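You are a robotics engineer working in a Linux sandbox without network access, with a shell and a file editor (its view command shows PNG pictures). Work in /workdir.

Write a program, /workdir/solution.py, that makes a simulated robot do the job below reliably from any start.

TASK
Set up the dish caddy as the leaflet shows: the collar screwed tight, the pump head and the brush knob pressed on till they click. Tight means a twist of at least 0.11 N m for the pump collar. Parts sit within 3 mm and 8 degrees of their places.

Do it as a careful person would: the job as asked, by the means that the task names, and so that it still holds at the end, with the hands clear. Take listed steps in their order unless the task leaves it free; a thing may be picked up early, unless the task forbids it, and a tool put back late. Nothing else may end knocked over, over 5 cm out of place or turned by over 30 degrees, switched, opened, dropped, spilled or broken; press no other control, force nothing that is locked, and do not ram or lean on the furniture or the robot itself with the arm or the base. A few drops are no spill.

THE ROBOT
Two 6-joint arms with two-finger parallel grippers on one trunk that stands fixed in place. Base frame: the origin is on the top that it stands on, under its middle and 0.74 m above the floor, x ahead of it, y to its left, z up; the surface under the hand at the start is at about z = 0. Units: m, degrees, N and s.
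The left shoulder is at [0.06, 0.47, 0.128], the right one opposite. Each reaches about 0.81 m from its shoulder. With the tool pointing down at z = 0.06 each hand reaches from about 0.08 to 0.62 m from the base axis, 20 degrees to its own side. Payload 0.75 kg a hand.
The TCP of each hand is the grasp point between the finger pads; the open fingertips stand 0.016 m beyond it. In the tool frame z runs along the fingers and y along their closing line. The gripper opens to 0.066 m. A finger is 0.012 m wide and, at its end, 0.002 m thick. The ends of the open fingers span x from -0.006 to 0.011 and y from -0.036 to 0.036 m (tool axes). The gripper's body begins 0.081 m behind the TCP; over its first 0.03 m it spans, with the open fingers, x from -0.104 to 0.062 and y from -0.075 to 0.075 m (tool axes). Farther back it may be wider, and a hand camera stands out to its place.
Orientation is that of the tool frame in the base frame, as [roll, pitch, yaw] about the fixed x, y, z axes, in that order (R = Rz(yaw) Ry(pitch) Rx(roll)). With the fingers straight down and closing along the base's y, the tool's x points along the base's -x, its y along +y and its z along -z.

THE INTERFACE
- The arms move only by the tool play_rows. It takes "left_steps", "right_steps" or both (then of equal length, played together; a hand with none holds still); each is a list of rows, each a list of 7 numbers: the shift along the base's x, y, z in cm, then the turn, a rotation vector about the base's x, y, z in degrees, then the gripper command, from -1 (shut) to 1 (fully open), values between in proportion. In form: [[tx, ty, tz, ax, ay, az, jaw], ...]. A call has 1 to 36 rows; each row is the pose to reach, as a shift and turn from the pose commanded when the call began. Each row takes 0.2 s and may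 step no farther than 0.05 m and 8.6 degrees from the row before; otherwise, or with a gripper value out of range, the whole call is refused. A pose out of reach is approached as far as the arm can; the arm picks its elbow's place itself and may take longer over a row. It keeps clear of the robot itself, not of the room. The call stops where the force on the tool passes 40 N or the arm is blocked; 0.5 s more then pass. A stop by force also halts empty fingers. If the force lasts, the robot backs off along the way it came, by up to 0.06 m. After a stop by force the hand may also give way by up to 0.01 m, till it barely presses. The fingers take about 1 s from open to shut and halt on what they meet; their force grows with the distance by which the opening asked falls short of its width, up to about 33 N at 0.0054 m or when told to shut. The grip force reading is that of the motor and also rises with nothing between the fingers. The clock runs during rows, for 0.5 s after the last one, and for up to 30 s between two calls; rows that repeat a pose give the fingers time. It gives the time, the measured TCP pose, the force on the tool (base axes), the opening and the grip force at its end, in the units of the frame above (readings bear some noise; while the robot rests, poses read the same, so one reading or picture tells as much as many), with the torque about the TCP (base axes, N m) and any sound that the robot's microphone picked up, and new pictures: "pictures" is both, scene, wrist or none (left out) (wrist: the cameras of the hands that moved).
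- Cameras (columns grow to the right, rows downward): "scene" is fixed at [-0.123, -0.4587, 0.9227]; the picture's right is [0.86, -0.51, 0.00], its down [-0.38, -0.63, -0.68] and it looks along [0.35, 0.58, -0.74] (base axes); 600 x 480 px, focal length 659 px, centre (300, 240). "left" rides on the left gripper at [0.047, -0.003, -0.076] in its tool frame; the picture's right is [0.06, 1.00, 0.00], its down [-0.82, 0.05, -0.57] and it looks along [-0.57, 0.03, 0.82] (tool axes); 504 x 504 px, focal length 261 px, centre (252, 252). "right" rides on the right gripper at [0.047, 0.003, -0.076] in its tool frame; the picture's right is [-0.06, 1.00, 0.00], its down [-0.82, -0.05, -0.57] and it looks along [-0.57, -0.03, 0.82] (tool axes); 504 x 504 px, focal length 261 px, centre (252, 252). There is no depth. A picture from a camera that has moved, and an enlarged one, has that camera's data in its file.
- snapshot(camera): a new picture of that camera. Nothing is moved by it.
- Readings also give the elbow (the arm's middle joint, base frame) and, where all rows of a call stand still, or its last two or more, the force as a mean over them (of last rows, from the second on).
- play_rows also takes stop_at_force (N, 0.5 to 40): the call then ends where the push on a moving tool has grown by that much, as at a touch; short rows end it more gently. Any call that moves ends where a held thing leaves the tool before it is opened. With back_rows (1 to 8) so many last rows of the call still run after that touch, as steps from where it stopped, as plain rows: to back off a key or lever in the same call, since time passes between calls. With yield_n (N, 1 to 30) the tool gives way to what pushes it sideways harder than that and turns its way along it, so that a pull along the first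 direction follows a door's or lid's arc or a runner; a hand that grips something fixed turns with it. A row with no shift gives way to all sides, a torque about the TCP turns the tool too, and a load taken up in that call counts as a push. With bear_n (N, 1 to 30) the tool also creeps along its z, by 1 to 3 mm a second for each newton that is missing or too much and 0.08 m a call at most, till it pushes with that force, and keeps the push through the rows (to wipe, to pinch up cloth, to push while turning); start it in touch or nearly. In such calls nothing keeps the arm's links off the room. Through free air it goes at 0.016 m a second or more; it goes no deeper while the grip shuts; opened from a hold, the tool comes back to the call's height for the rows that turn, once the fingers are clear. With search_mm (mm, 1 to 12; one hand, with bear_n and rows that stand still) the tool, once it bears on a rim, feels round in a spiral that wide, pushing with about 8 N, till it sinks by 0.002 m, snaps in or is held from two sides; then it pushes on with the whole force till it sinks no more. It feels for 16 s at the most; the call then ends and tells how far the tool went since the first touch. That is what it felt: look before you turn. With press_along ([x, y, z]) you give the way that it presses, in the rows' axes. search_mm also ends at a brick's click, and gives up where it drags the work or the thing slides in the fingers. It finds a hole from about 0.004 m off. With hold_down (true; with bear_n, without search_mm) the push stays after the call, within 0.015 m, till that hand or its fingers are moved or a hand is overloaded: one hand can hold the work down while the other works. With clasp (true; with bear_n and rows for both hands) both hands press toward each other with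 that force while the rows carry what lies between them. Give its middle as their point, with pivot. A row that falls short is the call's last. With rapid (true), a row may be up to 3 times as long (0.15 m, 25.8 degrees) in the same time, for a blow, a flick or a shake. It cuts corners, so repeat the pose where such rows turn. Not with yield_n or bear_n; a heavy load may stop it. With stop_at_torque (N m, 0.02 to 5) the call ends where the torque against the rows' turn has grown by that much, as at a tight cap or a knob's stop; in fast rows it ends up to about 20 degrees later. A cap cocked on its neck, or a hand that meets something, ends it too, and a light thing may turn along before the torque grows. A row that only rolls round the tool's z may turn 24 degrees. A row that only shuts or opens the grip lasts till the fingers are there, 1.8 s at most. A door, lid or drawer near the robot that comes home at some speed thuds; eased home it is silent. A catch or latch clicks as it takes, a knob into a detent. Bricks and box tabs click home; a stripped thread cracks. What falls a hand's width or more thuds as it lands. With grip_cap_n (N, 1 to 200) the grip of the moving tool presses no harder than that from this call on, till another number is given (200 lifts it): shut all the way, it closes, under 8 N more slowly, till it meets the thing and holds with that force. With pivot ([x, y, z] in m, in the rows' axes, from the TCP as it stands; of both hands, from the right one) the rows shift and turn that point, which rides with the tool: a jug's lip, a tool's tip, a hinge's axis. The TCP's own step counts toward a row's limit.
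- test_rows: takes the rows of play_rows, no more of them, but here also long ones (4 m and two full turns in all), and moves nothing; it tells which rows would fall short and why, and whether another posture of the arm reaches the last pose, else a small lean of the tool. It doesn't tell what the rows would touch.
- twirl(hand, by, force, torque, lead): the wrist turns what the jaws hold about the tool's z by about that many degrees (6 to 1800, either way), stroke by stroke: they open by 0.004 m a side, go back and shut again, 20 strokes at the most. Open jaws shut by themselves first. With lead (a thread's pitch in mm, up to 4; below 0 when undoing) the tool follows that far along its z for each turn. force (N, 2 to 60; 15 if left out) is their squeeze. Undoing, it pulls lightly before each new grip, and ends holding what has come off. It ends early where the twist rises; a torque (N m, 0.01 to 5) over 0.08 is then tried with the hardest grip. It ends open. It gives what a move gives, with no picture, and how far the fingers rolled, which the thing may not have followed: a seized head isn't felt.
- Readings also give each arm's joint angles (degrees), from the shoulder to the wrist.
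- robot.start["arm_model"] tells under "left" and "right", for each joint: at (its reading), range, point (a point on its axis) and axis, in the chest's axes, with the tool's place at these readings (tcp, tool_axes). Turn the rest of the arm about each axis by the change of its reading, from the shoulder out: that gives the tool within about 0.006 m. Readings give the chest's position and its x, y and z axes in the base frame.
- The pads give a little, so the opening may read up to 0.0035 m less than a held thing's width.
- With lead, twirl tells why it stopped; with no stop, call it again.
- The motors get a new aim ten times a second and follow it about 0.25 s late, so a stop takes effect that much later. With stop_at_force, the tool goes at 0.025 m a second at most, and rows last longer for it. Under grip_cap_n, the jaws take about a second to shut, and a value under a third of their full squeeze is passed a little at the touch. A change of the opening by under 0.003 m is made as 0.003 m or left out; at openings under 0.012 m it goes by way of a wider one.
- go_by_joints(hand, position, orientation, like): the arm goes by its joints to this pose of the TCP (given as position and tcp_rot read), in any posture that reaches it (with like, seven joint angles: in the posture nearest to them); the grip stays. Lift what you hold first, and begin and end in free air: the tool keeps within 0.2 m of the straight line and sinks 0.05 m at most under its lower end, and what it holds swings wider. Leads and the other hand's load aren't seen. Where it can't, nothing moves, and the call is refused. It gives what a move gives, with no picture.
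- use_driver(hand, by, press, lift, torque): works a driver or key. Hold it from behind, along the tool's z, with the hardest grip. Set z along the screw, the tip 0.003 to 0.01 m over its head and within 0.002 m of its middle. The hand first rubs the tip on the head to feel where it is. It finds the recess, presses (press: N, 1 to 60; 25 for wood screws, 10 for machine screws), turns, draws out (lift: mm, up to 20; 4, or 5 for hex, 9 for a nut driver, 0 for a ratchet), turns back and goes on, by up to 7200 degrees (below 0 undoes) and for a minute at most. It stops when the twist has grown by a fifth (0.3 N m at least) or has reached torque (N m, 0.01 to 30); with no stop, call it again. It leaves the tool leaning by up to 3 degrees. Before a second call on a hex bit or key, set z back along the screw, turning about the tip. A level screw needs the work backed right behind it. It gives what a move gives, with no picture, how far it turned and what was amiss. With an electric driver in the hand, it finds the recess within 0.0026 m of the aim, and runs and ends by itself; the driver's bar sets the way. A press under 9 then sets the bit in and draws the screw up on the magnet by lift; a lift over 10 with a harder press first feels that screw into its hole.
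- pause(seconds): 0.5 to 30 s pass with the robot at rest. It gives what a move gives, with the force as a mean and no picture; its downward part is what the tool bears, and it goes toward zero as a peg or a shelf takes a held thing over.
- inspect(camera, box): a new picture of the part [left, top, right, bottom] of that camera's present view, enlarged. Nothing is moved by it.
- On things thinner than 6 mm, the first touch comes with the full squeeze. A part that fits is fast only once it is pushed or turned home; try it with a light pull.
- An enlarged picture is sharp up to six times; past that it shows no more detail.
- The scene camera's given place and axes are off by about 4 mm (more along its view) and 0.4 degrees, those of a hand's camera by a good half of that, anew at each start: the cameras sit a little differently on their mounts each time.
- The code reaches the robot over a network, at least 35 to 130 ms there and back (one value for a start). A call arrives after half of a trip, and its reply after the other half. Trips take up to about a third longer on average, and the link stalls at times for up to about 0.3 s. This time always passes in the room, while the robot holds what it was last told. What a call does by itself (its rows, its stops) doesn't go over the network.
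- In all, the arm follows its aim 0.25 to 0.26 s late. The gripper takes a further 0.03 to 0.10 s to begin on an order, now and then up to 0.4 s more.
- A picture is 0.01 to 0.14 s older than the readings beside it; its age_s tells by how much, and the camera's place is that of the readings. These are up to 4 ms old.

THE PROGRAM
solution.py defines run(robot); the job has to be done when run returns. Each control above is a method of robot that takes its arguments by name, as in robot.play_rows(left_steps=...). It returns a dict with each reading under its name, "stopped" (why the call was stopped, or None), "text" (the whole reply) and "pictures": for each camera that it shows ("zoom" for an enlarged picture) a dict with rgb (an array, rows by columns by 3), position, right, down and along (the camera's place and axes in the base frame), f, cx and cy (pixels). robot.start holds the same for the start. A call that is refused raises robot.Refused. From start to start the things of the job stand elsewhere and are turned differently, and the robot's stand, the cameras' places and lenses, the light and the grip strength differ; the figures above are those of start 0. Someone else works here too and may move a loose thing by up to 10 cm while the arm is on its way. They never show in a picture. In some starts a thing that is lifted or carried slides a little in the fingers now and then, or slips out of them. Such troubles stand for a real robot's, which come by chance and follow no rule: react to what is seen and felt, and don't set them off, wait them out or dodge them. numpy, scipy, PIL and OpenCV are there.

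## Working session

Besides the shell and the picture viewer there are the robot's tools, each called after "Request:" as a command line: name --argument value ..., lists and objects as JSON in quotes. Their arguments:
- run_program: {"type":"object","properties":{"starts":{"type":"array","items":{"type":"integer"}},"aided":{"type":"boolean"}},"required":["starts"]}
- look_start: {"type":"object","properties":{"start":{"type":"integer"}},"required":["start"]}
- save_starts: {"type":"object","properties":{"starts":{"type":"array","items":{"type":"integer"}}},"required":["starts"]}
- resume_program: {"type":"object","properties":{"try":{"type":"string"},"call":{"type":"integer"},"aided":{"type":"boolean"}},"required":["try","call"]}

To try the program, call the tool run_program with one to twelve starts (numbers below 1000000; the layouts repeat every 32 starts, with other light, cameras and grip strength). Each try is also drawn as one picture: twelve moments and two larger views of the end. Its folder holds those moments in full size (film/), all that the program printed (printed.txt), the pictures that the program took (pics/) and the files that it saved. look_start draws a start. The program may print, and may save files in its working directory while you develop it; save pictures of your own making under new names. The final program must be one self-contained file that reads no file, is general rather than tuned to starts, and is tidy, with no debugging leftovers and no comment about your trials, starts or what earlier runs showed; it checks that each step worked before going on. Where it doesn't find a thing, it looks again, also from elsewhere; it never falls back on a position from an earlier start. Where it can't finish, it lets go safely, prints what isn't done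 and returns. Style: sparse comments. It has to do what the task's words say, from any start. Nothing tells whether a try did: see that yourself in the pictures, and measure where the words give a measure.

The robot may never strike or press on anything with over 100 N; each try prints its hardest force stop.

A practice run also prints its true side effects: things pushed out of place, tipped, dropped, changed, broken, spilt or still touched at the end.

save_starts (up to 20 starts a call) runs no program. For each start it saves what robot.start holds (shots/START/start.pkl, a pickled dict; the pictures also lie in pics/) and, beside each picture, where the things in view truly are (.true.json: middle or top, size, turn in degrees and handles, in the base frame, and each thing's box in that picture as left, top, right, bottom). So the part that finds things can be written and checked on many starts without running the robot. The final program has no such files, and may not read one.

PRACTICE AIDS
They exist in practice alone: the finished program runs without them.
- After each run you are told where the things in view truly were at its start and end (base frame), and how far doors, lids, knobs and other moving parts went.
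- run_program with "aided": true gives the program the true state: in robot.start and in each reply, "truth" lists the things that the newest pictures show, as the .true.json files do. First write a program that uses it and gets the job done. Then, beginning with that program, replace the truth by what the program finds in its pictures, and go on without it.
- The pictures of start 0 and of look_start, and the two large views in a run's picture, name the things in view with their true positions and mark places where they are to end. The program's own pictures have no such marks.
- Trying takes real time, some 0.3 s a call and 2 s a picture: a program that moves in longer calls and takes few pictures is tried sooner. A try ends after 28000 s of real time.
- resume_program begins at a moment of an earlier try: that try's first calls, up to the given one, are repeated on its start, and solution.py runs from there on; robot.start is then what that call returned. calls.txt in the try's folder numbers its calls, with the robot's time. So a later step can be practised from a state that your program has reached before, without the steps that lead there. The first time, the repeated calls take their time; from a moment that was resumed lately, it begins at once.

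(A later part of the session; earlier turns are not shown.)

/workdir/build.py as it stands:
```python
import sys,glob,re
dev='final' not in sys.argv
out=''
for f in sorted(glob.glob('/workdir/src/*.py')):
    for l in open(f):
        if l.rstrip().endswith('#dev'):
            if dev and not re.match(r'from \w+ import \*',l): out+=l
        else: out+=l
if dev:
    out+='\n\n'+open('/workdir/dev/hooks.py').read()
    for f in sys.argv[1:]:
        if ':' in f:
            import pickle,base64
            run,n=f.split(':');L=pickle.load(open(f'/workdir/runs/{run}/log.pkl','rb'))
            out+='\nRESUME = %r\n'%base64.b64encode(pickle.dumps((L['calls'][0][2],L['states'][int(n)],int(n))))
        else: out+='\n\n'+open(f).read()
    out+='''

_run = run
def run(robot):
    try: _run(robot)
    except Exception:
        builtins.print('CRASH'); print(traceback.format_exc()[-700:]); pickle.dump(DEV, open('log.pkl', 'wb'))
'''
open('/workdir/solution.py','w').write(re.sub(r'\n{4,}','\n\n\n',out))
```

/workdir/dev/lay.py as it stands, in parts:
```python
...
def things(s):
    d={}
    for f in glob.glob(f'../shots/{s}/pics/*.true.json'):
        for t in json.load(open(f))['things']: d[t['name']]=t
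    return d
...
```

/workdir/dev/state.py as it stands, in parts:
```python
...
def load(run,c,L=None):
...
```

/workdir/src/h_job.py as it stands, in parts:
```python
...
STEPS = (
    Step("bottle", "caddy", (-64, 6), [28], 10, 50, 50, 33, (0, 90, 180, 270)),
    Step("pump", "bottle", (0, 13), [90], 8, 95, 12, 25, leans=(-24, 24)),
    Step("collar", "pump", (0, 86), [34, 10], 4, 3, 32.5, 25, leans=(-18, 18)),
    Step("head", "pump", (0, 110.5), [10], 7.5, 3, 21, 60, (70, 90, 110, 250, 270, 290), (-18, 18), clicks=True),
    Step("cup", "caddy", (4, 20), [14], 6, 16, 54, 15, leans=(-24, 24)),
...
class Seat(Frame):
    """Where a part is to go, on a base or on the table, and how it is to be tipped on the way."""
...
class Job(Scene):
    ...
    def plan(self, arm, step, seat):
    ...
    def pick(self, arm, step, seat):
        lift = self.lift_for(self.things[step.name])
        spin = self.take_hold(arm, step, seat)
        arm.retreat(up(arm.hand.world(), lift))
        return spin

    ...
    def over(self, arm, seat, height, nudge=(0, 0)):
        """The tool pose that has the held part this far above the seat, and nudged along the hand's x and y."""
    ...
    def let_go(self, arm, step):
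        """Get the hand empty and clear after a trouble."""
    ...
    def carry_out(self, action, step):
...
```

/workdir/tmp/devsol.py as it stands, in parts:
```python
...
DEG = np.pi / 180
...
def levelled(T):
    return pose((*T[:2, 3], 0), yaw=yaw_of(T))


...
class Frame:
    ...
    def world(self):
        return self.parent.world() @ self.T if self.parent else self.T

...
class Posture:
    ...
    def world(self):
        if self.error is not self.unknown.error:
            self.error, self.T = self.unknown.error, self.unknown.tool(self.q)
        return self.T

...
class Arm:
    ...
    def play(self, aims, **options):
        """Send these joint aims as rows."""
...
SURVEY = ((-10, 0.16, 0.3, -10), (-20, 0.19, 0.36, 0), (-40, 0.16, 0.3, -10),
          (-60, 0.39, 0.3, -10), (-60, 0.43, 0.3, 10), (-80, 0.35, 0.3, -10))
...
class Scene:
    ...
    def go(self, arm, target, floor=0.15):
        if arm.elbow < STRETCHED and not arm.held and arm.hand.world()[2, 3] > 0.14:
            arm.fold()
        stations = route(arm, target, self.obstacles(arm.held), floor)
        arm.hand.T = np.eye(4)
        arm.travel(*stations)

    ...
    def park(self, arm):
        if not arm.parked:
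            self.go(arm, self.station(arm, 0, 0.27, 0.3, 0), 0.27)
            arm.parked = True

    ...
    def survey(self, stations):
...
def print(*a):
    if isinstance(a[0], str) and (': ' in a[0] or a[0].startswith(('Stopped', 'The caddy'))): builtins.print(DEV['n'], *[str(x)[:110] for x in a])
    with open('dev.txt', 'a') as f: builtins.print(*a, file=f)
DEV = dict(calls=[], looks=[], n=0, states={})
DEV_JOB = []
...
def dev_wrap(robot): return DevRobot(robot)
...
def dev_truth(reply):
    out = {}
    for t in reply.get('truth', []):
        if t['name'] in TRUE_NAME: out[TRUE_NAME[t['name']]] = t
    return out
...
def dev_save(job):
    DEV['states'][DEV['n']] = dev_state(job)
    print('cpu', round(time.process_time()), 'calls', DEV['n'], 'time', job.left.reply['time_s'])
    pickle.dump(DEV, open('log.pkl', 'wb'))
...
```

```bash
cd /workdir && cat > dev/x_aside.py <<'E'
def run(robot):
    global LEANS
    robot = dev_wrap(robot); job = Job(robot); DEV_JOB.append(job); arm = job.left
    usual = LEANS
    try:
        job.survey(SURVEY)
        rng = np.random.default_rng(int(1e4 * job.things['caddy'].T[0, 3]))
        for step in STEPS:
            thing = job.things[step.name]
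            try:
                job.park(job.right); arm.clicked = False
                if step.name != 'pump':
                    LEANS = np.array([-30, -24, 24, 30]) * DEG if step.name not in ('collar', 'head', 'sponge') else np.array([-18, 18]) * DEG
                    seat = Seat(levelled(thing.world()))
                else: seat = job.seat(step)
                if np.isfinite(job.plan(arm, step, seat).cost):
                    spin = job.pick(arm, step, seat); LEANS = usual
                    with contextlib.suppress(Trouble):
                        job.go(arm, job.over(arm, job.seat(step), step.gates[0] + 0.07), 0.05)
                    n = DEV['n']; job.let_go(arm, step)
                    top = max(np.linalg.norm(c[2]['left_force']) for c in DEV['calls'][n:])
                    arm.play([arm.aim], pictures='both'); t = dev_truth(arm.reply).get(step.name)
                    builtins.print(step.name, f"{DEV['n'] - n}c {top:.0f}N", t and f"t{t['tilt']}", end=' | ')
            except Trouble as e:
                builtins.print(step.name, 'harness', e, end=' | '); LEANS = usual; job.let_go(arm, step)
            LEANS = usual
            job.carry_out(job.do, step); job.done.append(step.name)
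    except Trouble as e: builtins.print('Stopped', e)
    job.park(arm); dev_save(job)
E
python3 build.py dev/x_aside.py && python3 -c "import solution"
```

```text
(no output)
```

Request:
run_program --starts '[372,384,394,397]' --aided true

```text
start 372: the program ran to its end; ended at 1547 s after 605 calls; force stops 0; side effects: none; picture: runs/054_start372/film.png
truly, at the start (base frame, m): stoneware caddy middle [0.305, 0.16, 0.017], turned -90.0 degrees; amber soap bottle middle [0.206, 0.277, 0.052], turned -92.0 degrees; soap pump middle [0.354, 0.378, 0.068], turned -79.0 degrees; drip cup middle [0.324, 0.471, 0.013], turned 88.0 degrees; pot brush middle [0.353, -0.012, 0.023], turned 23.0 degrees; sponge basket middle [0.097, 0.021, 0.023], turned 10.0 degrees; dry orange sponge middle [0.229, -0.015, 0.036], turned -19.0 degrees; pump collar middle [0.172, 0.377, 0.008], turned -96.0 degrees; pump head middle [0.416, 0.13, 0.009], turned -137.0 degrees; brush knob middle [0.166, 0.189, 0.014], turned 42.0 degrees; burr ring middle [0.355, -0.415, 0.012], turned -90.0 degrees; wooden pump holder middle [0.354, 0.378, 0.023], turned -79.0 degrees; mill case middle [0.315, -0.29, 0.037], turned -90.0 degrees; coffee mill leaflet middle [0.564, -0.29, 0.133], turned -90.0 degrees; dish caddy leaflet middle [0.564, 0.16, 0.133], turned -90.0 degrees; grounds drawer middle [0.195, -0.292, 0.018], turned 0.0 degrees
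truly, at the end (base frame, m): stoneware caddy middle [0.306, 0.159, 0.017], turned -90.0 degrees; amber soap bottle middle [0.306, 0.223, 0.058], turned -90.0 degrees; soap pump middle [0.306, 0.223, 0.079], turned -112.0 degrees; drip cup middle [0.306, 0.155, 0.033], turned 36.0 degrees; pot brush middle [-0.017, 0.083, 0.022], turned 15.0 degrees; sponge basket middle [0.097, 0.021, 0.023], turned 10.0 degrees; dry orange sponge middle [0.229, -0.015, 0.036], turned -19.0 degrees; pump collar middle [0.306, 0.223, 0.106], turned -122.0 degrees; pump head middle [0.294, 0.223, 0.138], turned -91.0 degrees; brush knob middle [0.166, 0.19, 0.014], turned 41.0 degrees; wooden pump holder middle [0.354, 0.379, 0.023], turned -78.0 degrees; burr ring middle [0.355, -0.415, 0.012], turned -90.0 degrees; shaft bridge middle [0.275, -0.42, 0.008], turned -90.0 degrees; mill case middle [0.315, -0.29, 0.037], turned -90.0 degrees; coarse strainer middle [0.25, 0.67, 0.019], turned -90.0 degrees; coffee mill leaflet middle [0.564, -0.29, 0.133], turned -90.0 degrees
bottle 17c 20N t0 | pump 20c 17N t1 | collar 16c 15N t0 | head 18c 15N t0 | cup 19c 15N t0 | 369 cup: stopped in row 15 (left hand): the held thing left the tool; the commanded pose is now the measured one
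brush 16c 13N t0 | 450 brush: stopped in row 11 (left hand): the held thing left the tool; the commanded pose is now the measured one
492 brush: there is no way to grip it
514 brush: there is no way to grip it
536 brush: there is no way to grip it
558 brush: there is no way to grip it
580 brush: there is no way to grip it
602 brush: there is no way to grip it
Stopped the brush could not be fitted

start 384: the program ran to its end; ended at 1086 s after 633 calls; force stops 0; side effects: none; picture: runs/054_start384/film.png
truly, at the start (base frame, m): stoneware caddy middle [0.341, 0.173, 0.017], turned -99.0 degrees; amber soap bottle middle [0.367, 0.381, 0.052], turned -152.0 degrees; soap pump middle [0.241, 0.318, 0.068], turned -87.0 degrees; drip cup middle [0.45, 0.041, 0.013], turned -90.0 degrees; pot brush middle [0.19, 0.078, 0.023], turned 93.0 degrees; sponge basket middle [0.204, -0.063, 0.023], turned -106.0 degrees; dry orange sponge middle [0.359, 0.012, 0.036], turned -25.0 degrees; pump collar middle [0.449, 0.34, 0.008], turned -163.0 degrees; pump head middle [0.229, 0.159, 0.009], turned -87.0 degrees; brush knob middle [0.462, -0.088, 0.014], turned 104.0 degrees; burr ring middle [0.405, -0.415, 0.012], turned -90.0 degrees; shaft bridge middle [0.325, -0.42, 0.008], turned -90.0 degrees; mill crank middle [0.255, -0.427, 0.019], turned -90.0 degrees; mill case middle [0.365, -0.29, 0.037], turned -90.0 degrees; wooden pump holder middle [0.241, 0.318, 0.023], turned -87.0 degrees; coffee mill leaflet middle [0.614, -0.29, 0.133], turned -90.0 degrees
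truly, at the end (base frame, m): stoneware caddy middle [0.342, 0.172, 0.017], turned -99.0 degrees; amber soap bottle middle [0.353, 0.235, 0.058], turned 80.0 degrees; drip cup middle [0.342, 0.168, 0.033], turned 14.0 degrees; pot brush middle [0.342, 0.168, 0.046], turned 17.0 degrees; sponge basket middle [0.331, 0.105, 0.029], turned -99.0 degrees; dry orange sponge middle [0.329, 0.105, 0.045], turned 81.0 degrees; pump collar middle [0.353, 0.235, 0.106], turned -142.0 degrees; pump head middle [0.341, 0.237, 0.138], turned -100.0 degrees; brush knob middle [0.342, 0.168, 0.073], turned -97.0 degrees; mill crank middle [0.255, -0.427, 0.019], turned -90.0 degrees; shaft bridge middle [0.325, -0.42, 0.008], turned -90.0 degrees; burr ring middle [0.405, -0.415, 0.012], turned -90.0 degrees; mill case middle [0.365, -0.29, 0.037], turned -90.0 degrees; wooden pump holder middle [0.242, 0.317, 0.023], turned -87.0 degrees; grounds drawer middle [0.245, -0.292, 0.018], turned 0.0 degrees; coarse strainer middle [0.3, 0.67, 0.019], turned -90.0 degrees
bottle 17c 13N t0 | pump 26c 16N t0 | collar 17c 13N t0 | head 20c 20N t0 | cup 18c 13N t0 | brush 17c 16N t0 | knob 17c 13N t0 | basket 22c 14N t0 | sponge 18c 20N t0 |

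start 394: the program ran to its end; ended at 1314 s after 756 calls; force stops 0; side effects: none; picture: runs/054_start394/film.png
truly, at the start (base frame, m): stoneware caddy middle [0.39, 0.177, 0.017], turned -107.0 degrees; amber soap bottle middle [0.369, 0.44, 0.052], turned -98.0 degrees; soap pump middle [0.319, 0.344, 0.068], turned -94.0 degrees; drip cup middle [0.226, 0.273, 0.013], turned -49.0 degrees; pot brush middle [0.154, 0.175, 0.023], turned -94.0 degrees; sponge basket middle [0.261, 0.148, 0.023], turned 153.0 degrees; dry orange sponge middle [0.222, 0.043, 0.036], turned 60.0 degrees; pump collar middle [0.234, 0.372, 0.008], turned 166.0 degrees; pump head middle [0.384, -0.037, 0.009], turned -94.0 degrees; brush knob middle [0.249, -0.034, 0.014], turned 172.0 degrees; burr ring middle [0.405, -0.365, 0.012], turned -90.0 degrees; shaft bridge middle [0.325, -0.37, 0.008], turned -90.0 degrees; mill crank middle [0.255, -0.377, 0.019], turned -90.0 degrees; wooden pump holder middle [0.319, 0.344, 0.023], turned -94.0 degrees; mill case middle [0.365, -0.24, 0.037], turned -90.0 degrees; coffee mill leaflet middle [0.614, -0.24, 0.133], turned -90.0 degrees
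truly, at the end (base frame, m): stoneware caddy middle [0.39, 0.179, 0.017], turned -107.0 degrees; amber soap bottle middle [0.41, 0.239, 0.058], turned 72.0 degrees; drip cup middle [0.39, 0.174, 0.033], turned -63.0 degrees; pot brush middle [0.389, 0.174, 0.046], turned -162.0 degrees; sponge basket middle [0.358, 0.118, 0.045], turned -108.0 degrees; dry orange sponge middle [0.34, 0.039, 0.036], turned 88.0 degrees; pump collar middle [0.41, 0.239, 0.106], turned -71.0 degrees; pump head middle [0.399, 0.243, 0.138], turned -107.0 degrees; brush knob middle [0.389, 0.174, 0.073], turned 156.0 degrees; mill crank middle [0.255, -0.377, 0.019], turned -90.0 degrees; wooden pump holder middle [0.319, 0.343, 0.023], turned -94.0 degrees; shaft bridge middle [0.325, -0.37, 0.008], turned -90.0 degrees; burr ring middle [0.405, -0.365, 0.012], turned -90.0 degrees; mill case middle [0.365, -0.24, 0.037], turned -90.0 degrees; grounds drawer middle [0.245, -0.242, 0.018], turned 0.0 degrees; coarse strainer middle [0.3, 0.72, 0.019], turned -90.0 degrees
bottle 17c 15N t0 | pump 18c 22N t0 | collar 17c 24N t0 | head 18c 14N t0 | cup 18c 20N t0 | brush 18c 20N t0 | knob 15c 15N t0 | basket 19c 28N t0 | sponge 23c 13N t0 | 633 sponge: it has slid in the fingers
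751 sponge: the grip missed it

start 397: the program ran to its end; ended at 1110 s after 642 calls; force stops 0; side effects: none; picture: runs/054_start397/film.png
truly, at the start (base frame, m): stoneware caddy middle [0.301, 0.098, 0.017], turned 83.0 degrees; amber soap bottle middle [0.027, 0.302, 0.052], turned -110.0 degrees; soap pump middle [0.226, 0.325, 0.068], turned -71.0 degrees; drip cup middle [0.32, 0.28, 0.013], turned -19.0 degrees; pot brush middle [0.058, 0.119, 0.023], turned -112.0 degrees; sponge basket middle [0.1, -0.047, 0.023], turned -8.0 degrees; dry orange sponge middle [0.4, 0.208, 0.036], turned 164.0 degrees; pump collar middle [0.178, 0.181, 0.008], turned -126.0 degrees; pump head middle [0.219, 0.26, 0.009], turned -79.0 degrees; brush knob middle [0.282, -0.049, 0.014], turned -165.0 degrees; burr ring middle [0.355, -0.415, 0.012], turned -90.0 degrees; mill case middle [0.315, -0.29, 0.037], turned -90.0 degrees; mill crank middle [0.205, -0.427, 0.019], turned -90.0 degrees; coffee mill leaflet middle [0.564, -0.29, 0.133], turned -90.0 degrees; wooden pump holder middle [0.226, 0.325, 0.023], turned -71.0 degrees; grounds drawer middle [0.195, -0.292, 0.018], turned 0.0 degrees
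truly, at the end (base frame, m): stoneware caddy middle [0.301, 0.097, 0.017], turned 83.0 degrees; amber soap bottle middle [0.294, 0.033, 0.058], turned -97.0 degrees; drip cup middle [0.303, 0.101, 0.033], turned -51.0 degrees; pot brush middle [0.303, 0.1, 0.046], turned -44.0 degrees; sponge basket middle [0.31, 0.165, 0.029], turned 83.0 degrees; dry orange sponge middle [0.309, 0.165, 0.045], turned -97.0 degrees; pump collar middle [0.294, 0.033, 0.106], turned -138.0 degrees; pump head middle [0.306, 0.032, 0.138], turned 83.0 degrees; brush knob middle [0.303, 0.1, 0.073], turned -165.0 degrees; burr ring middle [0.355, -0.415, 0.012], turned -90.0 degrees; shaft bridge middle [0.275, -0.42, 0.008], turned -90.0 degrees; mill case middle [0.315, -0.29, 0.037], turned -90.0 degrees; wooden pump holder middle [0.228, 0.325, 0.023], turned -71.0 degrees; coarse strainer middle [0.25, 0.67, 0.019], turned -90.0 degrees; coffee mill leaflet middle [0.564, -0.29, 0.133], turned -90.0 degrees; grounds drawer middle [0.195, -0.292, 0.018], turned 0.0 degrees
bottle 16c 17N t0 | pump 20c 26N t2 | collar 16c 16N t0 | head 16c 26N t0 | cup 19c 15N t0 | brush 16c 20N t0 | knob 15c 18N t0 | sponge 19c 10N t0 |
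```

```bash
cd /workdir; cp tmp/final_v11.py solution.py; awk '$1>=575' runs/054_start394/dev.txt | grep -v maybe | cut -c1-190 | head -130
```

```text
580 gripped 19.5 5.0
581 look sponge:0.79 [-0.  0.  0.  0. -0. -0.] 
581 in hand [ 0.2 -0.2 -0.5 -0.2 -0.2  0.4]
585 refuge 0.5 [240.  40.] 0.0
587 look sponge:0.78 [0. 0. 0. 0. 0. 0.] 
587 slide 81 89 [0. 0. 0. 0. 0. 0.]
592 look sponge:0.81 [0. 0. 0. 0. 0. 0.] 
592 offer 12.0 [1.  0.2 0.3]
597 look sponge:0.82 [0. 0. 0. 0. 0. 0.] 
597 offer 12.0 [-0.1 -0.5  1.1]
598 down 7.0 [-0.4 -0.6 -0.2] [ 0.1 -3.9  5.7]
599 down 4.0 [ 0.   0.5 -0.5] [ 1.5 -3.3  5.3]
600 down 0.0 [ 0.8 -1.5  1.2] [-2.7  4.6  3.8]
601 down -3.0 [ 1.1 -1.9  2.7] [ 1.2 -6.3  7.5]
602 look sponge:0.69 [0. 0. 0. 0. 0. 0.] 
602 slide 73 85 [-1.2 -0.  -0.9 -0.   1.6  0. ]
602 rests at -0.3 0.8
604 opened 59.8 aside 0.7
606 plan sponge [  0.2 270.   90.    6. ]
608 look basket:0.34 sponge:0.90 [ 0.4  0.2  0.5  0.   0.  -0.1] 
613 gripped 19.0 5.1
614 look sponge:0.89 [-0.  0. -0. -0. -0.  0.] 
614 in hand [ 0.1  0.5 -0.7 -0.2 -0.1  0.5]
617 look caddy:0.57 cup:0.70 basket:0.26 collar:0.70 knob:0.85 bottle:0.75 brush:0.80 sponge:0.40 [-0.1 -0.   0.6  0.  -0.1  0. ] held err [ 4.2 -1.  -0.4] tilt 4.3/11
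617 slide 51 79 [ 1.8  0.1  0.1 -0.4  6.9  0.5]
620 look caddy:0.70 cup:0.73 basket:0.33 knob:0.72 bottle:0.81 brush:0.78 sponge:0.40 [ 0.1  0.  -0.   0.1 -0.1 -0. ] held err [ 9.7 -2.9 -6.2] tilt 2.4/39
620 offer 47.0 [-2.  -0.5 -0.1]
623 look caddy:0.63 cup:0.75 basket:0.22 knob:0.77 bottle:0.77 brush:0.83 sponge:0.38 [ 0.1 -0.   0.4  0.1 -0.1 -0. ] held err [10.6 -2.3 -6.7] tilt 0.7/38
623 offer 47.0 [-0.9  0.6 -0.7]
628 look caddy:0.69 cup:0.66 basket:0.26 knob:0.72 bottle:0.78 brush:0.78 sponge:0.31 [ 0.1  0.   0.3  0.1 -0.1 -0. ] held err [10.8 -3.5 -6.6] tilt 1.0/38
628 offer 47.0 [-0.1 -0.6  0.4]
629 down 42.0 [1.1 0.5 0.8] [ 2.9 -2.4  6.9]
630 down 39.0 [ 0.7 -0.2  1.9] [-0.7  0.5  5.7]
631 down 29.0 [ 3.8 -0.5  5.7] [ 5.5 -4.2  9.7]
632 look caddy:0.62 cup:0.77 basket:0.35 knob:0.81 bottle:0.88 brush:0.82 sponge:0.12 [ 0.   0.   0.1  0.1 -0.  -0. ] held err [ 13.1  -4.5 -10.4] tilt 1.7/49
632 slide 31 43 [-2.   0.5 -8.9  1.4 11.  -0.1]
632 rests at 34.7 45.0
sponge: it has slid in the fingers
635 refuge 0.7 [240.  40.] 0.0
637 look basket:0.04 sponge:0.38 [-0.2 -0.1 -0.   0.  -0.   0. ] 
637 slide 39 47 [-0.  0. -0.  0. -0. -0.]
642 look sponge:0.43 [ 0. -0. -0.  0. -0.  0.] 
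642 offer 12.0 [-0.6  0.3  2.3]
643 down 7.0 [ 1.6 -1.6  2.6] [ 0.6 -3.6 11.8]
644 down 4.0 [ 1.5 -1.4  3. ] [ 0.7 -3.5  9.9]
645 down 1.0 [ 1.6 -1.1  3.9] [-0.1 -3.1 11.5]
646 down -2.0 [ 1.  -1.4  3.3] [-0.5 -0.7 10.7]
647 look sponge:0.35 [ 0.  0.  0.  0. -0.  0.] 
647 slide 35 43 [-0.  0. -0.  0. -0. -0.]
647 rests at 1.3 0.8
649 opened 60.3 aside -1.0
650 plan sponge [  0.5 270.   90.    0. ]
652 look sponge:0.16 [ 0.2 -0.4 -0.5 -0.1 -0.   0. ] 
652 found sponge 64 [213.5  52.7]
652 look sponge:0.89 [ 0.   0.   0.3  0.  -0.   0. ] 
652 plan sponge [  0.5 270.   90.    0. ]
654 look sponge:0.92 [ 0.  -0.   0.6  0.  -0.  -0. ] 
660 gripped 19.6 3.8
661 look sponge:0.84 [-0.  0.  0.  0.  0. -0.] 
661 in hand [ 0.5  0.2 -0.5 -0.3 -0.6  0.3]
664 look caddy:0.48 cup:0.70 basket:0.16 collar:0.51 knob:0.86 bottle:0.86 brush:0.75 sponge:0.37 [-0.1  0.   0.8  0.  -0.   0. ] held err [ 9.   4.2 -4.6] tilt 3.5/21
664 slide 37 48 [-1.   0.2 -3.3 -0.2 -0.1  3.1]
669 look caddy:0.58 cup:0.63 basket:0.04 knob:0.85 bottle:0.88 brush:0.85 sponge:0.22 [ 0.1 -0.   0.8  0.1  0.  -0. ] held err [11.9  7.3 -9.4] tilt 0.3/39
669 offer 47.0 [-1.3 -0.7  0.6]
674 look caddy:0.54 cup:0.64 basket:0.05 knob:0.84 brush:0.85 sponge:0.22 [-0.  -0.   0.8  0.  -0.   0. ] held err [12.6  6.5 -9.5] tilt 0.4/39
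674 offer 47.0 [-0.6 -1.5  0.5]
679 look caddy:0.53 cup:0.62 basket:0.05 knob:0.86 brush:0.80 sponge:0.19 [-0.1  0.   0.7  0.1 -0.   0. ] held err [13.1  7.1 -9.2] tilt 0.3/39
679 offer 47.0 [-0.3 -0.9  0.8]
680 down 42.0 [ 3.2 -0.2  0.6] [  4.5 -10.5  10.9]
681 down 39.0 [ 2.6 -0.7  2.2] [ 1.4 -5.7  6.8]
682 down 36.0 [ 2.7 -0.5  3.3] [  4.2 -10.4  10.3]
683 down 33.0 [ 2.8 -0.4  5.3] [ 5.2 -9.6 10.9]
684 look caddy:0.52 cup:0.57 basket:0.08 knob:0.83 brush:0.72 sponge:0.18 [-0.  -0.1  0.3  0.1 -0.   0. ] held err [ 13.6   6.3 -13.5] tilt 0.9/49
684 slide 18 39 [-2.7 -0.6  8.4  1.  -0.2 -0.7]
684 rests at 38.3 29.9
690 look caddy:0.51 cup:0.65 basket:0.15 knob:0.88 bottle:0.73 brush:0.83 sponge:0.26 [-0.1  0.   0.9  0.  -0.   0. ] held err [ 16.2   7.8 -11.9] tilt 0.8/38
690 offer 47.0 [ 1.2  2.1 -0.9]
694 look caddy:0.47 cup:0.66 basket:0.21 knob:0.86 bottle:0.75 brush:0.85 sponge:0.20 [-0.1 -0.   1.2  0.1 -0.1  0. ] held err [ 16.1   7.6 -11.4] tilt 0.3/35
694 offer 47.0 [-0.1 -0.3  0.6]
695 down 42.0 [ 0.1 -0.2  0.7] [ 3.6 -5.5  8.2]
696 down 39.0 [-0.3 -0.   1.9] [  7.4 -11.2   4.1]
697 down 29.0 [ 1.  -1.8  3.7] [ 6.  -9.4 11.3]
698 down 26.0 [ 1.  -1.7  4.4] [-0.9 -2.3  7.5]
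699 look caddy:0.42 cup:0.62 basket:0.15 knob:0.80 brush:0.86 sponge:0.17 [ 0.  -0.   0.7  0.2 -0.1  0. ] held err [ 17.6   8.3 -17.1] tilt 0.6/48
699 slide 12 37 [ 1.6 -0.1 16.3  1.1  0.7 -1.1]
699 rests at 30.4 14.6
705 look caddy:0.49 cup:0.73 basket:0.31 collar:0.49 knob:0.88 bottle:0.76 brush:0.83 sponge:0.30 [-0.1 -0.1  0.8  0.1 -0.   0. ] held err [ 11.    8.2 -22.1] tilt 0.4/26
705 offer 47.0 [-1.3  0.4 -1.1]
710 look caddy:0.53 cup:0.71 basket:0.27 collar:0.48 knob:0.84 bottle:0.76 brush:0.77 sponge:0.29 [-0.  -0.   0.8  0.  -0.  -0. ] held err [ 10.7   7.9 -22.2] tilt 0.6/26
710 offer 47.0 [-0.2  0.1  0.8]
711 down 42.0 [-0.6  0.5 -0.5] [ 4.2 -7.5  7.1]
712 down 39.0 [-1.8  0.5  0.2] [ 2.8 -7.   7. ]
713 down 29.0 [-0.4  0.3  1.8] [ 0.5 -2.9  6.8]
714 down 19.0 [-0.7 -2.2  3.5] [ 3.5 -7.5  8.8]
715 down 16.0 [-0.6 -2.4  3.5] [ 1.5 -4.9  8.3]
716 down 13.0 [-0.4 -2.6  2.1] [  7.6 -12.6  10.6]
717 down 10.0 [-0.7 -2.7  4.9] [-2.3 -1.   5.2]
718 look caddy:0.43 cup:0.70 basket:0.21 knob:0.76 brush:0.82 sponge:0.31 [-0.1 -0.   1.   0.2 -0.   0. ] held err [ 15.8   8.3 -31.3] tilt 1.2/46
718 slide 32 40 [ 0.  0. -0. -0. -0.  0.]
718 rests at 14.9 14.7
723 look caddy:0.40 cup:0.67 basket:0.16 knob:0.80 bottle:0.94 brush:0.84 sponge:0.31 [-0.1 -0.   1.   0.2 -0.1  0. ] held err [ 16.4   8.7 -30.7] tilt 0.6/44
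723 offer 14.8 [-1.  -1.4  1.6]
728 look caddy:0.39 cup:0.66 basket:0.13 knob:0.77 bottle:0.92 brush:0.77 sponge:0.29 [-0.  -0.   1.1  0.2 -0.1  0. ] held err [ 16.7   9.2 -31.4] tilt 0.3/44
728 offer 14.8 [-0.4 -1.   0.9]
733 look caddy:0.38 cup:0.67 basket:0.16 knob:0.83 bottle:0.92 brush:0.81 sponge:0.31 [-0.  -0.1  1.2  0.2 -0.1  0. ] held err [ 17.3   8.6 -31. ] tilt 0.8/45
733 offer 14.8 [ 0.5 -1.5  0.3]
738 look caddy:0.41 cup:0.68 basket:0.17 knob:0.80 brush:0.82 sponge:0.32 [-0.  -0.1  0.9  0.1 -0.   0. ] held err [ 17.3   8.6 -31.3] tilt 0.6/45
738 offer 14.8 [ 0.6 -1.5 -0. ]
740 opened 60.0 aside 6.0
742 look caddy:0.71 cup:0.68 basket:0.27 collar:0.72 knob:0.87 bottle:0.76 brush:0.82 sponge:0.37 [-0.  -0.2 -0.   0.  -0.1 -0. ] 
742 sits? sponge 46 40 7 [-0.4 -1.3 -0.  -1.7  0.1 -1.8]
744 look caddy:0.83 cup:0.73 basket:0.48 collar:0.73 knob:0.86 bottle:0.57 brush:0.82 sponge:0.52 [ 0.  -0.1 -0.   0.1  0.   0. ] 
744 misfit sponge 84 true 2693
744 plan sponge [  0.7 270.   90.    0. ]
746 look caddy:0.60 cup:0.65 basket:0.15 knob:0.86 bottle:0.49 brush:0.88 sponge:0.22 [-0.1  0.1  0.3  0.1  0.   0. ] 
751 gripped 38.0 4.7
sponge: the grip missed it
755 look caddy:0.82 cup:0.71 basket:0.42 knob:0.89 brush:0.81 sponge:0.45 [0.  0.  0.  0.1 0.2 0. ] 
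755 misfit sponge 26 true 2693
cpu 89 calls 756 time 1314.0
```

```bash
cd /workdir && awk '$1>=505 && $1<582' runs/054_start394/dev.txt | grep -v maybe | cut -c1-190 | head -70; python3 - <<'E'
import pickle
L=pickle.load(open('runs/054_start394/log.pkl','rb'))
last=None
for i,c in enumerate(L['calls']):
    if i>530 and c[2].get('pictures'):
        for t in c[2].get('truth',[]):
            if t['name']=='sponge basket':
                v=(t['centre'],t['yaw'],t['tilt'])
                if v!=last: print(i,v)
                last=v
E
ls runs/054_start394/pics | sed 's/_.*//' | uniq | awk '$1>580 && $1<690' | tr '\n' ' '
```

```text
505 down -3.0 [ 0.2 -1.3  3. ] [ 8.2 -9.1 16.7]
506 look caddy:0.76 cup:0.86 basket:0.82 collar:0.52 knob:0.76 bottle:0.77 brush:0.61 [ 0.1  0.1 -0.1  0.1 -0.1  0. ] held err [0.4 1.1 0.8] tilt 1.1/1
506 slide 79 87 [ 0.  0. -0.  0.  0.  0.]
506 rests at 0.0 0.3
507 press 4.0 [ 0.9 -0.9  0.7] [-12.7  12.    4.2]
508 SOUND heard snap
508 press 6.0 [ 1.  -1.  -0.3] [-1.   1.2 12.4]
510 look caddy:0.74 cup:0.89 basket:0.80 collar:0.69 knob:0.78 bottle:0.83 brush:0.51 [-0.  -0.1  0.   0.1 -0.1  0. ] held err [0.3 1.3 0.6] tilt 0.5/1
510 offer 0.5 [-0.1 -0.3 -0.5]
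512 opened 65.6 aside 0.5
514 look caddy:0.88 head:0.57 cup:0.82 basket:0.80 collar:0.66 knob:0.81 bottle:0.66 brush:0.65 [-0.   0.   0.   0.1 -0.1  0. ] 
514 sits? knob 82 76 3 [ 0.2 -0.1  0.1 -0.1 -0.1 -0. ]
514 misfit knob 26 true 40
514 plan basket [ 2.3 90.  90.  24. ]
516 look caddy:0.91 basket:0.84 sponge:0.80 [ 0.5 -0.1  0.7  0.   0.   0. ] 
521 gripped 37.4 12.6
522 look caddy:0.98 basket:0.78 sponge:0.82 [0.8 0.1 1.7 0.1 0.3 0. ] held err [ 1.4  0.7 -1.8] tilt 0.4/0
522 in hand [-0.1  0.1 -1.6  0.4  0.   0.4]
526 refuge 0.7 [240. 140.] 0.0
528 look caddy:0.90 basket:0.49 sponge:0.70 [ 0.4  0.   1.1  0.1  0.1 -0.1] held err [1.7 1.  1.8] tilt 0.9/1
528 slide 48 80 [-0.3 -0.6  2.1  0.1 -0.3  0.2]
533 look caddy:0.93 basket:0.80 sponge:0.70 [ 0.6  0.1  1.9  0.1  0.1 -0. ] held err [ 1.7 -1.2 -1.2] tilt 0.3/1
533 offer 12.0 [ 0.3  0.3 -0.2]
534 down 7.0 [0.2 1.1 0.3] [ 2.7 -1.1  4.9]
535 down 4.0 [-0.8  0.3  0.8] [-5.1  6.5  2.7]
536 down 0.0 [-0.3  0.7  0.4] [ 2.3 -0.8  5.3]
537 down -3.0 [-0.4 -0.3  2. ] [-3.5  6.1  3.8]
538 down -6.0 [ 0.5 -2.8  4.5] [ 1.3 -1.  13.6]
539 look basket:0.81 sponge:0.77 [ 0.9  0.   2.  -0.   0.2  0. ] 
539 slide 81 89 [ 0. -0.  0. -0. -0. -0.]
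539 rests at -1.5 -1.9
541 opened 66.0 aside 0.4
543 plan basket [ 0.7 90.  90.   0. ]
545 look caddy:0.95 basket:0.82 sponge:0.74 [ 0.1 -0.1  0.7  0.1  0.  -0. ] 
552 gripped 37.4 13.4
553 look basket:0.79 sponge:0.85 [-0.1  0.   1.5  0.1  0.3 -0. ] 
553 in hand [ 0.1 -0.2 -0.4 -0.1 -0.3  0. ]
556 look caddy:0.69 cup:0.69 basket:0.43 knob:0.84 brush:0.87 [-0.1  0.1  0.1  0.1 -0.  -0. ] held err [0.6 1.5 6.9] tilt 1.0/1
556 slide 46 60 [-5.  -0.  12.9 -0.1 -8.1  0.1]
561 look caddy:0.77 cup:0.69 basket:0.60 knob:0.77 brush:0.86 [ 0.1  0.   0.1  0.1 -0.   0. ] held err [ 4.4  0.5 -7.1] tilt 0.1/9
561 offer 32.0 [-0.5  0.4 -0.1]
562 down 27.0 [ 0.1 -0.4  0.1] [ 3.5 -3.3  4.6]
563 down 24.0 [ 0.3 -0.7  0.3] [ 3.9 -4.   5.1]
564 down 14.0 [ 0.8 -0.   1.5] [ 4.  -3.   6.8]
565 down 10.0 [ 2.4 -0.5  2.9] [ 5.7 -3.5  9.2]
566 look caddy:0.72 cup:0.69 basket:0.36 knob:0.77 brush:0.90 [ 0.   0.  -0.1  0.1 -0.   0. ] held err [ 3.9  0.3 -7.4] tilt 3.0/14
566 slide 38 57 [-4.9  0.1  7.9  0.  -6.1 -0.8]
566 rests at 12.9 4.4
568 opened 62.4 aside -0.4
570 look caddy:0.67 cup:0.73 basket:0.34 knob:0.88 bottle:0.77 brush:0.86 [-0.1 -0.1  0.5 -0.   0.  -0. ] 
570 sits? basket 36 43 6 [ 0.1  0.9  0.3 -0.7  0.2  0.3]
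572 look caddy:0.72 head:0.68 cup:0.70 holder:0.87 basket:0.58 collar:0.78 knob:0.77 bottle:0.75 brush:0.77 [ 0.1  0.2  0.6  0.1 -0.1 -0. ] 
572 sits? basket 63 67 6 [-0.3  1.   0.1 -1.2 -0.1 -0.3]
572 misfit basket 0 
572 plan sponge [  0.9 270.  270.   18. ]
574 look sponge:0.93 [ 0.2 -0.   0.8 -0.   0.1  0. ] 
580 gripped 19.5 5.0
581 look sponge:0.79 [-0.  0.  0.  0. -0. -0.] 
581 in hand [ 0.2 -0.2 -0.5 -0.2 -0.2  0.4]
533 ([0.24, 0.141, 0.036], 164.0, 1)
539 ([0.24, 0.139, 0.023], 164.0, 0)
543 ([0.24, 0.138, 0.023], 164.0, 0)
553 ([0.241, 0.138, 0.023], 164.0, 0)
556 ([0.37, 0.112, 0.071], -107.0, 1)
561 ([0.366, 0.112, 0.068], -107.0, 9)
566 ([0.368, 0.112, 0.049], -107.0, 14)
570 ([0.37, 0.111, 0.042], -107.0, 24)
617 ([0.37, 0.112, 0.042], -108.0, 24)
620 ([0.362, 0.114, 0.06], -108.0, 4)
623 ([0.359, 0.115, 0.057], -110.0, 0)
628 ([0.357, 0.117, 0.055], -110.0, 4)
632 ([0.351, 0.118, 0.055], -109.0, 8)
637 ([0.357, 0.116, 0.045], -107.0, 32)
664 ([0.358, 0.117, 0.046], -107.0, 32)
669 ([0.358, 0.117, 0.046], -107.0, 31)
674 ([0.358, 0.118, 0.046], -107.0, 31)
684 ([0.358, 0.117, 0.046], -108.0, 31)
690 ([0.357, 0.118, 0.047], -108.0, 27)
694 ([0.357, 0.118, 0.049], -108.0, 25)
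699 ([0.357, 0.117, 0.047], -109.0, 27)
705 ([0.358, 0.119, 0.048], -107.0, 26)
710 ([0.358, 0.119, 0.048], -107.0, 27)
718 ([0.357, 0.118, 0.048], -108.0, 25)
723 ([0.358, 0.119, 0.048], -107.0, 26)
738 ([0.358, 0.12, 0.048], -107.0, 26)
742 ([0.358, 0.118, 0.045], -107.0, 31)
755 ([0.358, 0.118, 0.045], -108.0, 31)
585 590 592 600 603 608 613 617 619 622 629 635 640 645 650 654 656 662 665 668 671 676 680 685 
```

```bash
cd /workdir && python3 - <<'E'
import cv2,numpy as np,glob
ims=[cv2.imread(glob.glob(f'runs/054_start394/pics/{n:03d}_left.png')[0]) for n in (600,603,608,613,617,619)]
cv2.imwrite('tmp/m.png',np.vstack([np.hstack(ims[:3]),np.hstack(ims[3:])]))
E
sed -n 1,112p src/d_parts.py; sed -n 64,213p src/c_vision.py; sed -n 1,24p src/g_scene.py
```

```text
from c_vision import *  #dev


# ------------------------------------------------------------------- parts

def well(at, floor, top, *section):
    return Loft(ring(floor, *section, edge=0), ring(top, *section), ring(top + 5, *section, edge=0),
                at=(at, 0), hole=True)


def sponge_shape(width):
    section = 0.12 * width, width / 2, 33
    return Shape(Loft(ring(1.5, *section, 0.5), ring(72.4 - 0.1 * width, *section)))


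SHAPES = {
    "caddy": Shape(Loft(ring(0, 11, 97.7, 46.8, 0), ring(34, 10.4, 97.7, 46.8), sides=0),
                   well(-64, 6, 34, 4.5, 25.5, 25.5), well(4, 20, 34, 27.5), well(68, 6, 34, 3.4, 19.5, 38.5),
                   step=3),
    "bottle": Shape(Loft(ring(1.5, 4.8, 24.8, 24.8, 0.5), ring(86.7, 4.8, 24.8, 24.8)),
                    Loft(ring(86.7, 12.3, edge=0.3), ring(102.8, 12.3)), well(0, 20, 102.8, 8.3), step=3),
    "holder": Shape(Loft(ring(0, 22, edge=0.5), ring(45.9, 22)), well(0, 8, 45.9, 4.5)),
    "pump": Shape(Loft(ring(0, 2.9, edge=0), ring(64, 2.9, edge=0), ring(70.5, 7.7, edge=0.5), ring(91, 7.7, edge=0)),
                  Loft(ring(91, 12.3, edge=0), ring(92.2, 12.3)),
                  Loft(ring(92.2, 6, edge=0), ring(110.3, 6, edge=0.5)),
                  Loft(ring(110.3, 4, edge=0), ring(120, 4, edge=0.5))),
    "collar": Shape(Loft(ring(0, 16.1, edge=0.7), ring(15.7, 16.1)), well(0, -1, 15.7, 6.2)),
    "head": Shape(Loft(ring(0, 10.5, edge=0.5), ring(17.5, 10.4)),
                  Loft(ring(13.2, 1, 4, 13.5, 0.3), ring(15.8, 1, 4, 13.5), at=(0, -21.6)), step=1.5),
    "cup": Shape(Loft(ring(1.5, 27, edge=0.5), ring(25.8, 27)), well(0, 3, 25.8, 23.6)),
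    "brush": Shape(Loft(ring(0, 20, edge=0), ring(23.5, 20, edge=0), sides=0),
                   Loft(ring(23.5, 22), ring(34.4, 22), ring(36.5, 20.2, edge=0)),
                   Loft(ring(36.5, 6, edge=0.5), ring(45.3, 6, edge=0.5))),
    "knob": Shape(Loft(ring(1.5, 16.8, edge=0.7), ring(18.2, 16.8, edge=0), ring(25.7, 14.2))),
    "basket": Shape(Loft(ring(1.5, 3, 18.9, 37.9, 0.5), ring(45.9, 3, 18.9, 37.9)), well(0, 3, 45.9, 1, 16.9, 35.9)),
    "sponge": sponge_shape(27.6),
}


def bored(name, radius, depth):
    bore = Loft(ring(-5, radius, edge=0), ring(0, radius, edge=1.5), ring(depth, radius, edge=0), hole=True)
    return Shape(*SHAPES[name].lofts, bore, step=1.5)


UNDERSIDES = {
    **SHAPES, "collar": bored("collar", 13, 13), "knob": bored("knob", 6, 11),
    "brush": Shape(Loft(ring(0, 21, edge=0.3), ring(23.5, 20, edge=0), sides=0.5), *SHAPES["brush"].lofts[1:]),
    "basket": Shape(SHAPES["basket"].lofts[0], well(0, 8, 45.9, 1, 16.9, 35.9)),
}


class Part:
    """What a part looks like from above.

    face is the height of its top outline in mm, tint its red-green and green-blue
    chroma, shade its log brightness against the table with the spread of that, and
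    symmetry how many times it repeats in a full turn (0 for a round one).
    """

    def __init__(self, name, face, tint, shade, symmetry):
        self.name, self.shape, self.face = name, SHAPES[name], face * MM
        self.tint, self.shade, self.symmetry = np.array(tint), shade, symmetry
        self.better, self.poses = None, [self]

    def fall(self, tilt, spin, point, width, face, symmetry=1, tint=None):
        """Add the pose that this one tips into about its y axis, once spun about z.

        Gripped at that point, across that width, the part can be tipped back.
        """
        fallen = copy.copy(self)
        rotation = turn((0, tilt * DEG, 0)) @ turn((0, 0, spin * DEG)) @ self.shape.rest[:3, :3]
        fallen.shape = Tumbled(UNDERSIDES[self.name], rotation, np.array(point) * MM)
        fallen.face, fallen.symmetry, fallen.better = face * MM, symmetry, self
        fallen.middle, fallen.width = apply(fallen.shape.rest, np.array(point) * MM)[2] / MM, width
        fallen.tint = np.array(tint or self.tint)
        self.poses.append(fallen)
        return fallen

    def likeness(self, colours):
        size = np.linalg.norm(self.tint)
        along = self.tint / size
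        off = colours[..., :2] - self.tint
        chi = ((off @ along / (0.014 + 0.25 * size)) ** 2 + (off @ (-along[1], along[0]) / (0.016 + 0.1 * size)) ** 2
               + ((colours[..., 2] - self.shade[0]) / self.shade[1]) ** 2)
        return (1 + chi / 4) ** -2


PARTS = {part.name: part for part in (
    Part("caddy", 34, (-0.055, -0.027), (-0.1, 0.6), 1),
    Part("bottle", 86.7, (0.21, 0.11), (-0.5, 0.5), 4),
    Part("holder", 45.9, (0.085, 0.115), (-0.12, 0.4), 0),
    Part("pump", 92.2, (-0.001, -0.006), (0.2, 0.3), 0),
    Part("collar", 15.7, (-0.002, -0.016), (-0.95, 0.4), 0),
    Part("head", 17, (-0.003, -0.016), (0.3, 0.3), 1),
    Part("cup", 25.8, (-0.003, -0.007), (0.05, 0.5), 0),
    Part("brush", 34.4, (0.067, 0.119), (0.0, 0.35), 0),
    Part("knob", 24, (-0.2, 0.107), (-0.22, 0.4), 0),
    Part("basket", 45.9, (-0.004, -0.013), (-0.15, 0.6), 2),
    Part("sponge", 69.6, (0.183, 0.2), (-0.18, 0.35), 2),
)}

PARTS["bottle"].fall(90, 0, (0, 0, 50), 50, 48)
PARTS["pump"].poses.clear()  # it stands only in its holder
PARTS["pump"].fall(84, 0, (0, 0, 101), 12, 10)
PARTS["collar"].fall(90, 0, (0, 0, 8), 32.5, 18).fall(90, 0, (0, 0, 8), 32.5, 15.7, 0)
PARTS["cup"].fall(90, 0, (0, 0, 13), 54, 30).fall(90, 0, (0, 0, 13), 54, 24.3, 0)
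PARTS["brush"].fall(89, 0, (0, 0, 29), 44, 25, tint=(0.028, 0.08)).fall(58, 0, (0, 0, 29), 44, 30)
PARTS["knob"].fall(90, 0, (0, 0, 11), 34, 19).fall(90, 0, (0, 0, 11), 34, 24.2, 0)
PARTS["basket"].fall(90, 90, (0, 0, 30), 38, 75).fall(90, 90, (15, 0, 23), 46, 37.8)
PARTS["basket"].poses[1].fall(90, 0, (0, 0, 30), 38, 44.4, 2)

IN_HOLDER = pose((0, 0, 8 * MM))
        return np.concatenate([-np.diff(colour, axis=-1) / total, np.log(total / 3)], axis=-1)

    def table_grey(self):
        pixels = self.pixels(grid((0.22, 0.2), (0.24, 0.36), 0.008, 0.0)).reshape(-1, 2)
        colour = self.sample(pixels[None])[0][self.shows(pixels)]
        colour = colour[(np.ptp(colour, axis=1) < 0.2 * colour.max(axis=1)) & (colour.max(axis=1) > 70)]
        return np.median(colour, axis=0) if len(colour) > 20 else np.array([150.0, 148, 140])

    def normals(self, T, edges):
        pixels = self.project(apply(T, edges[:, :3]))
        along = unit(self.project(apply(T, edges[:, :3] + edges[:, 3:6] * 1e-4)) - pixels)
        return pixels, np.c_[along[:, 1], -along[:, 0]]

    def slopes(self, pixels, normal, offsets):
        """The change of colour across each edge sample, at these offsets along its normal."""
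        line = pixels[:, None] + normal[:, None] * offsets[None, :, None]
        along = np.c_[-normal[:, 1], normal[:, 0]][:, None]
        profile = sum(self.sample(line + k * along) for k in (-1.2, 0, 1.2)) / 3
        return profile[:, 2:] - profile[:, :-2], profile[:, 1:-1]


def peak(strength, score, offsets):
    """Place and height of the best local maximum in each row."""
    is_peak = (strength[:, 1:-1] >= strength[:, :-2]) & (strength[:, 1:-1] > strength[:, 2:])
    score = score[:, 1:-1] * is_peak
    k, rows = score.argmax(axis=1) + 1, np.arange(len(score))
    a, b, c = strength[rows, k - 1], strength[rows, k], strength[rows, k + 1]
    place = offsets[k] + np.clip(0.25 * (a - c) / np.minimum(a - 2 * b + c, -1e-6), -0.25, 0.25)
    return place, b * (score.max(axis=1) > 0)


class Match:
    """Edge samples of a frame, each with the line in the picture that it should lie on."""

    def __init__(self, view, frame, edges, targets, normal, weight):
        self.view, self.frame, self.points, self.possible = view, frame, edges[:, :3], edges[:, 6].sum()
        self.targets, self.normal, self.weight = targets, normal, weight

    def residuals(self):
        in_camera = apply(inv(self.view.camera.world()) @ self.frame.world(), self.points)
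        return np.sum((self.view.project(in_camera) - self.targets) * self.normal, axis=1), in_camera

    def linearise(self, columns, size):
        error, p = self.residuals()
        slope = np.c_[self.normal, -np.sum(self.normal * p[:, :2], axis=1) / p[:, 2]] * self.view.f / p[:, 2:]
        J = np.zeros((len(error), size))
        for sign, frame in ((1, self.frame), (-1, self.view.camera)):
            for link in frame.chain():
                if link.unknown in columns:
                    T = inv(link.world()) @ self.view.camera.world()
                    push = slope @ T[:3, :3].T
                    J[:, columns[link.unknown]] += sign * np.c_[push, np.cross(apply(T, p), push)] @ link.sensitivity()
        return error, J

    def support(self):
        """The weight of the samples that lie on an edge in the picture."""
        return np.sum(self.weight * np.exp(-(self.residuals()[0] / 0.8) ** 2))


def mark_of(matches):
    """The share of the expected edges that the pictures bear out."""
    return sum(match.support() for match in matches) / (sum(match.possible for match in matches) or 1.0)


def uncovered(points, eye, things):
    free = np.ones(len(points), bool)
    for thing in things:
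        local = inv(thing.world())
        free[free] = ~thing.shape.hides(apply(local, points[free]), apply(local, eye))
    return free


def visible_edges(view, thing, others):
    T, eye = thing.world(), view.camera.world()[:3, 3]
    edges = thing.shape.edges(apply(inv(T), eye))
    in_camera = apply(inv(view.camera.world()) @ T, edges[:, :3])
    edges = edges[view.shows(view.project(in_camera)) & (in_camera[:, 2] > 0.02)]
    return edges[uncovered(apply(T, edges[:, :3]), eye, dict.fromkeys([thing, *others]))]


def match_edges(view, frame, edges, reach):
    pixels, normal = view.normals(inv(view.camera.world()) @ frame.world(), edges)
    offsets = np.arange(-np.ceil(reach) - 1, np.ceil(reach) + 1.01, 0.5)
    strength = np.linalg.norm(view.slopes(pixels, normal, offsets)[0], axis=2)
    offsets = offsets[1:-1]
    place, height = peak(strength, np.sqrt(strength) * np.exp(-(offsets / reach) ** 2), offsets)
    targets = pixels + normal * place[:, None]
    weight = edges[:, 6] * np.clip((height - 2) / 10, 0, 1) * view.shows(targets)
    return Match(view, frame, edges, targets, normal, weight)


def solve(matches, priors, scale, rounds=2):
    """Correct the unknowns, each given with its prior mean and spread, so that the matches agree."""
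    stiffness = np.concatenate([sigma for _, sigma in priors.values()]) ** -2.0
    ends = np.cumsum([0] + [len(sigma) for _, sigma in priors.values()])
    columns = {unknown: slice(a, b) for unknown, a, b in zip(priors, ends, ends[1:])}
    for _ in range(rounds):
        H = np.diag(stiffness)
        b = stiffness * np.concatenate([unknown.deviation(mean) for unknown, (mean, _) in priors.items()])
        for match in matches:
            error, J = match.linearise(columns, len(b))
            weight = match.weight / (1 + (error / scale) ** 2) ** 2
            H += J.T @ (J * weight[:, None])
            b += J.T @ (weight * error)
        step = np.linalg.solve(H, -b)
        for unknown, column in columns.items():
            unknown.correct(step[column])


def refine(sightings, priors, reaches):
    """Fit edges given as (view, frame, samples), narrowing the search step by step."""
    for reach in reaches:
        matches = [match_edges(view, frame, edges, reach) for view, frame, edges in sightings]
        solve(matches, priors, reach / 2)
    return matches


def placement(picture):
    axes = np.array([picture["right"], picture["down"], picture["along"]]).T
    return pose(picture["position"], Rotation.from_matrix(axes).as_matrix())


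def finger_edges(opening):
    """The fingers' outline, directed so that the normals point off the fingers."""
    edges = []
    for side in (1, -1):
        a, b, _, _, e = corners = (FINGER_OUTLINE + (0, opening / 2, 0)) * (1, side, 1)
        for start, end, n in ((b, a, 14), (corners[3], corners[2], 6), (e, corners[3], 20)):
            edges.append(segment(start + (end - start) * 0.06, end - (end - start) * 0.06, n)
                         * [1, 1, 1, side, side, side, 1])
    return np.vstack(edges)


def find_mount(pictures, nominal):
    """Where the camera sits on the hand, from the fingers in (picture, opening) pairs."""
    hand = Frame(np.eye(4))
    camera = Frame(nominal, hand)
    views = [(View(picture, camera), finger_edges(opening)) for picture, opening in pictures]
    for reach in (16, 10, 6, 3, 2, 2):
        matches = []
        for view, edges in views:
            pixels, normal = view.normals(inv(camera.T), edges)
            offsets = np.arange(-reach - 1, reach + 1.01, 0.5)
            slope, colour = view.slopes(pixels, normal, offsets)
            rise = slope.mean(axis=2) * (colour.mean(axis=2) - slope.mean(axis=2) / 2 < 120)
            place, height = peak(rise, np.maximum(rise, 0), offsets[1:-1])
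            matches.append(Match(view, hand, edges, pixels + normal * place[:, None], normal,
                                 np.clip(height / 25, 0, 1) ** 2))
        solve(matches, {camera: (nominal, spread(4, 4, 0.45, 0.45))}, max(0.5, reach * 0.3), 3)
    return camera.T
from f_plan import *  #dev


# ------------------------------------------------------------------- scene

WORK_AREA = (0.24, 0.2), (0.3, 0.4)
SURVEY = ((-10, 0.16, 0.3, -10), (-20, 0.19, 0.36, 0), (-40, 0.16, 0.3, -10),
          (-60, 0.39, 0.3, -10), (-60, 0.43, 0.3, 10), (-80, 0.35, 0.3, -10))
SECOND_SURVEY = ((-75, 0.3, 0.22, 0, 90), (-70, 0.45, 0.2, 10, -90), (-55, 0.47, 0.2, 20, 90),
                 (-45, 0.4, 0.22, 0, 150), (-25, 0.33, 0.22, 0, -120), (0, 0.28, 0.22, 0, 100))
HAND_PLAY = spread(0.8, 0.8, 0.2, 0.2)
ON_TABLE = spread(2, 0.3, 0.05, 2)
ON_SEAT = spread(0.3, 0.15, 0.4, 0.4)
LOOSE = spread(1.5, 1.5, 1.5, 1.5)
IN_HAND = np.array([0.3 * MM, 0.3 * MM, 0.1 * MM, 0.4 * DEG, DEG, 1.5 * DEG])
SLIDING = IN_HAND * (10, 2, 25, 2, 4, 1.5)
DOUBTFUL, CONVINCING, CERTAIN = 0.3, 0.45, 0.68
STRETCHED = 21 * DEG


def best_first(ranked, good):
    """Fallen poses show fewer edges and fit easily, so a good mark of a standing part goes before them."""
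    return sorted(ranked, key=lambda entry: -entry[0] - (entry[0] > good and not entry[1].part.better))
```

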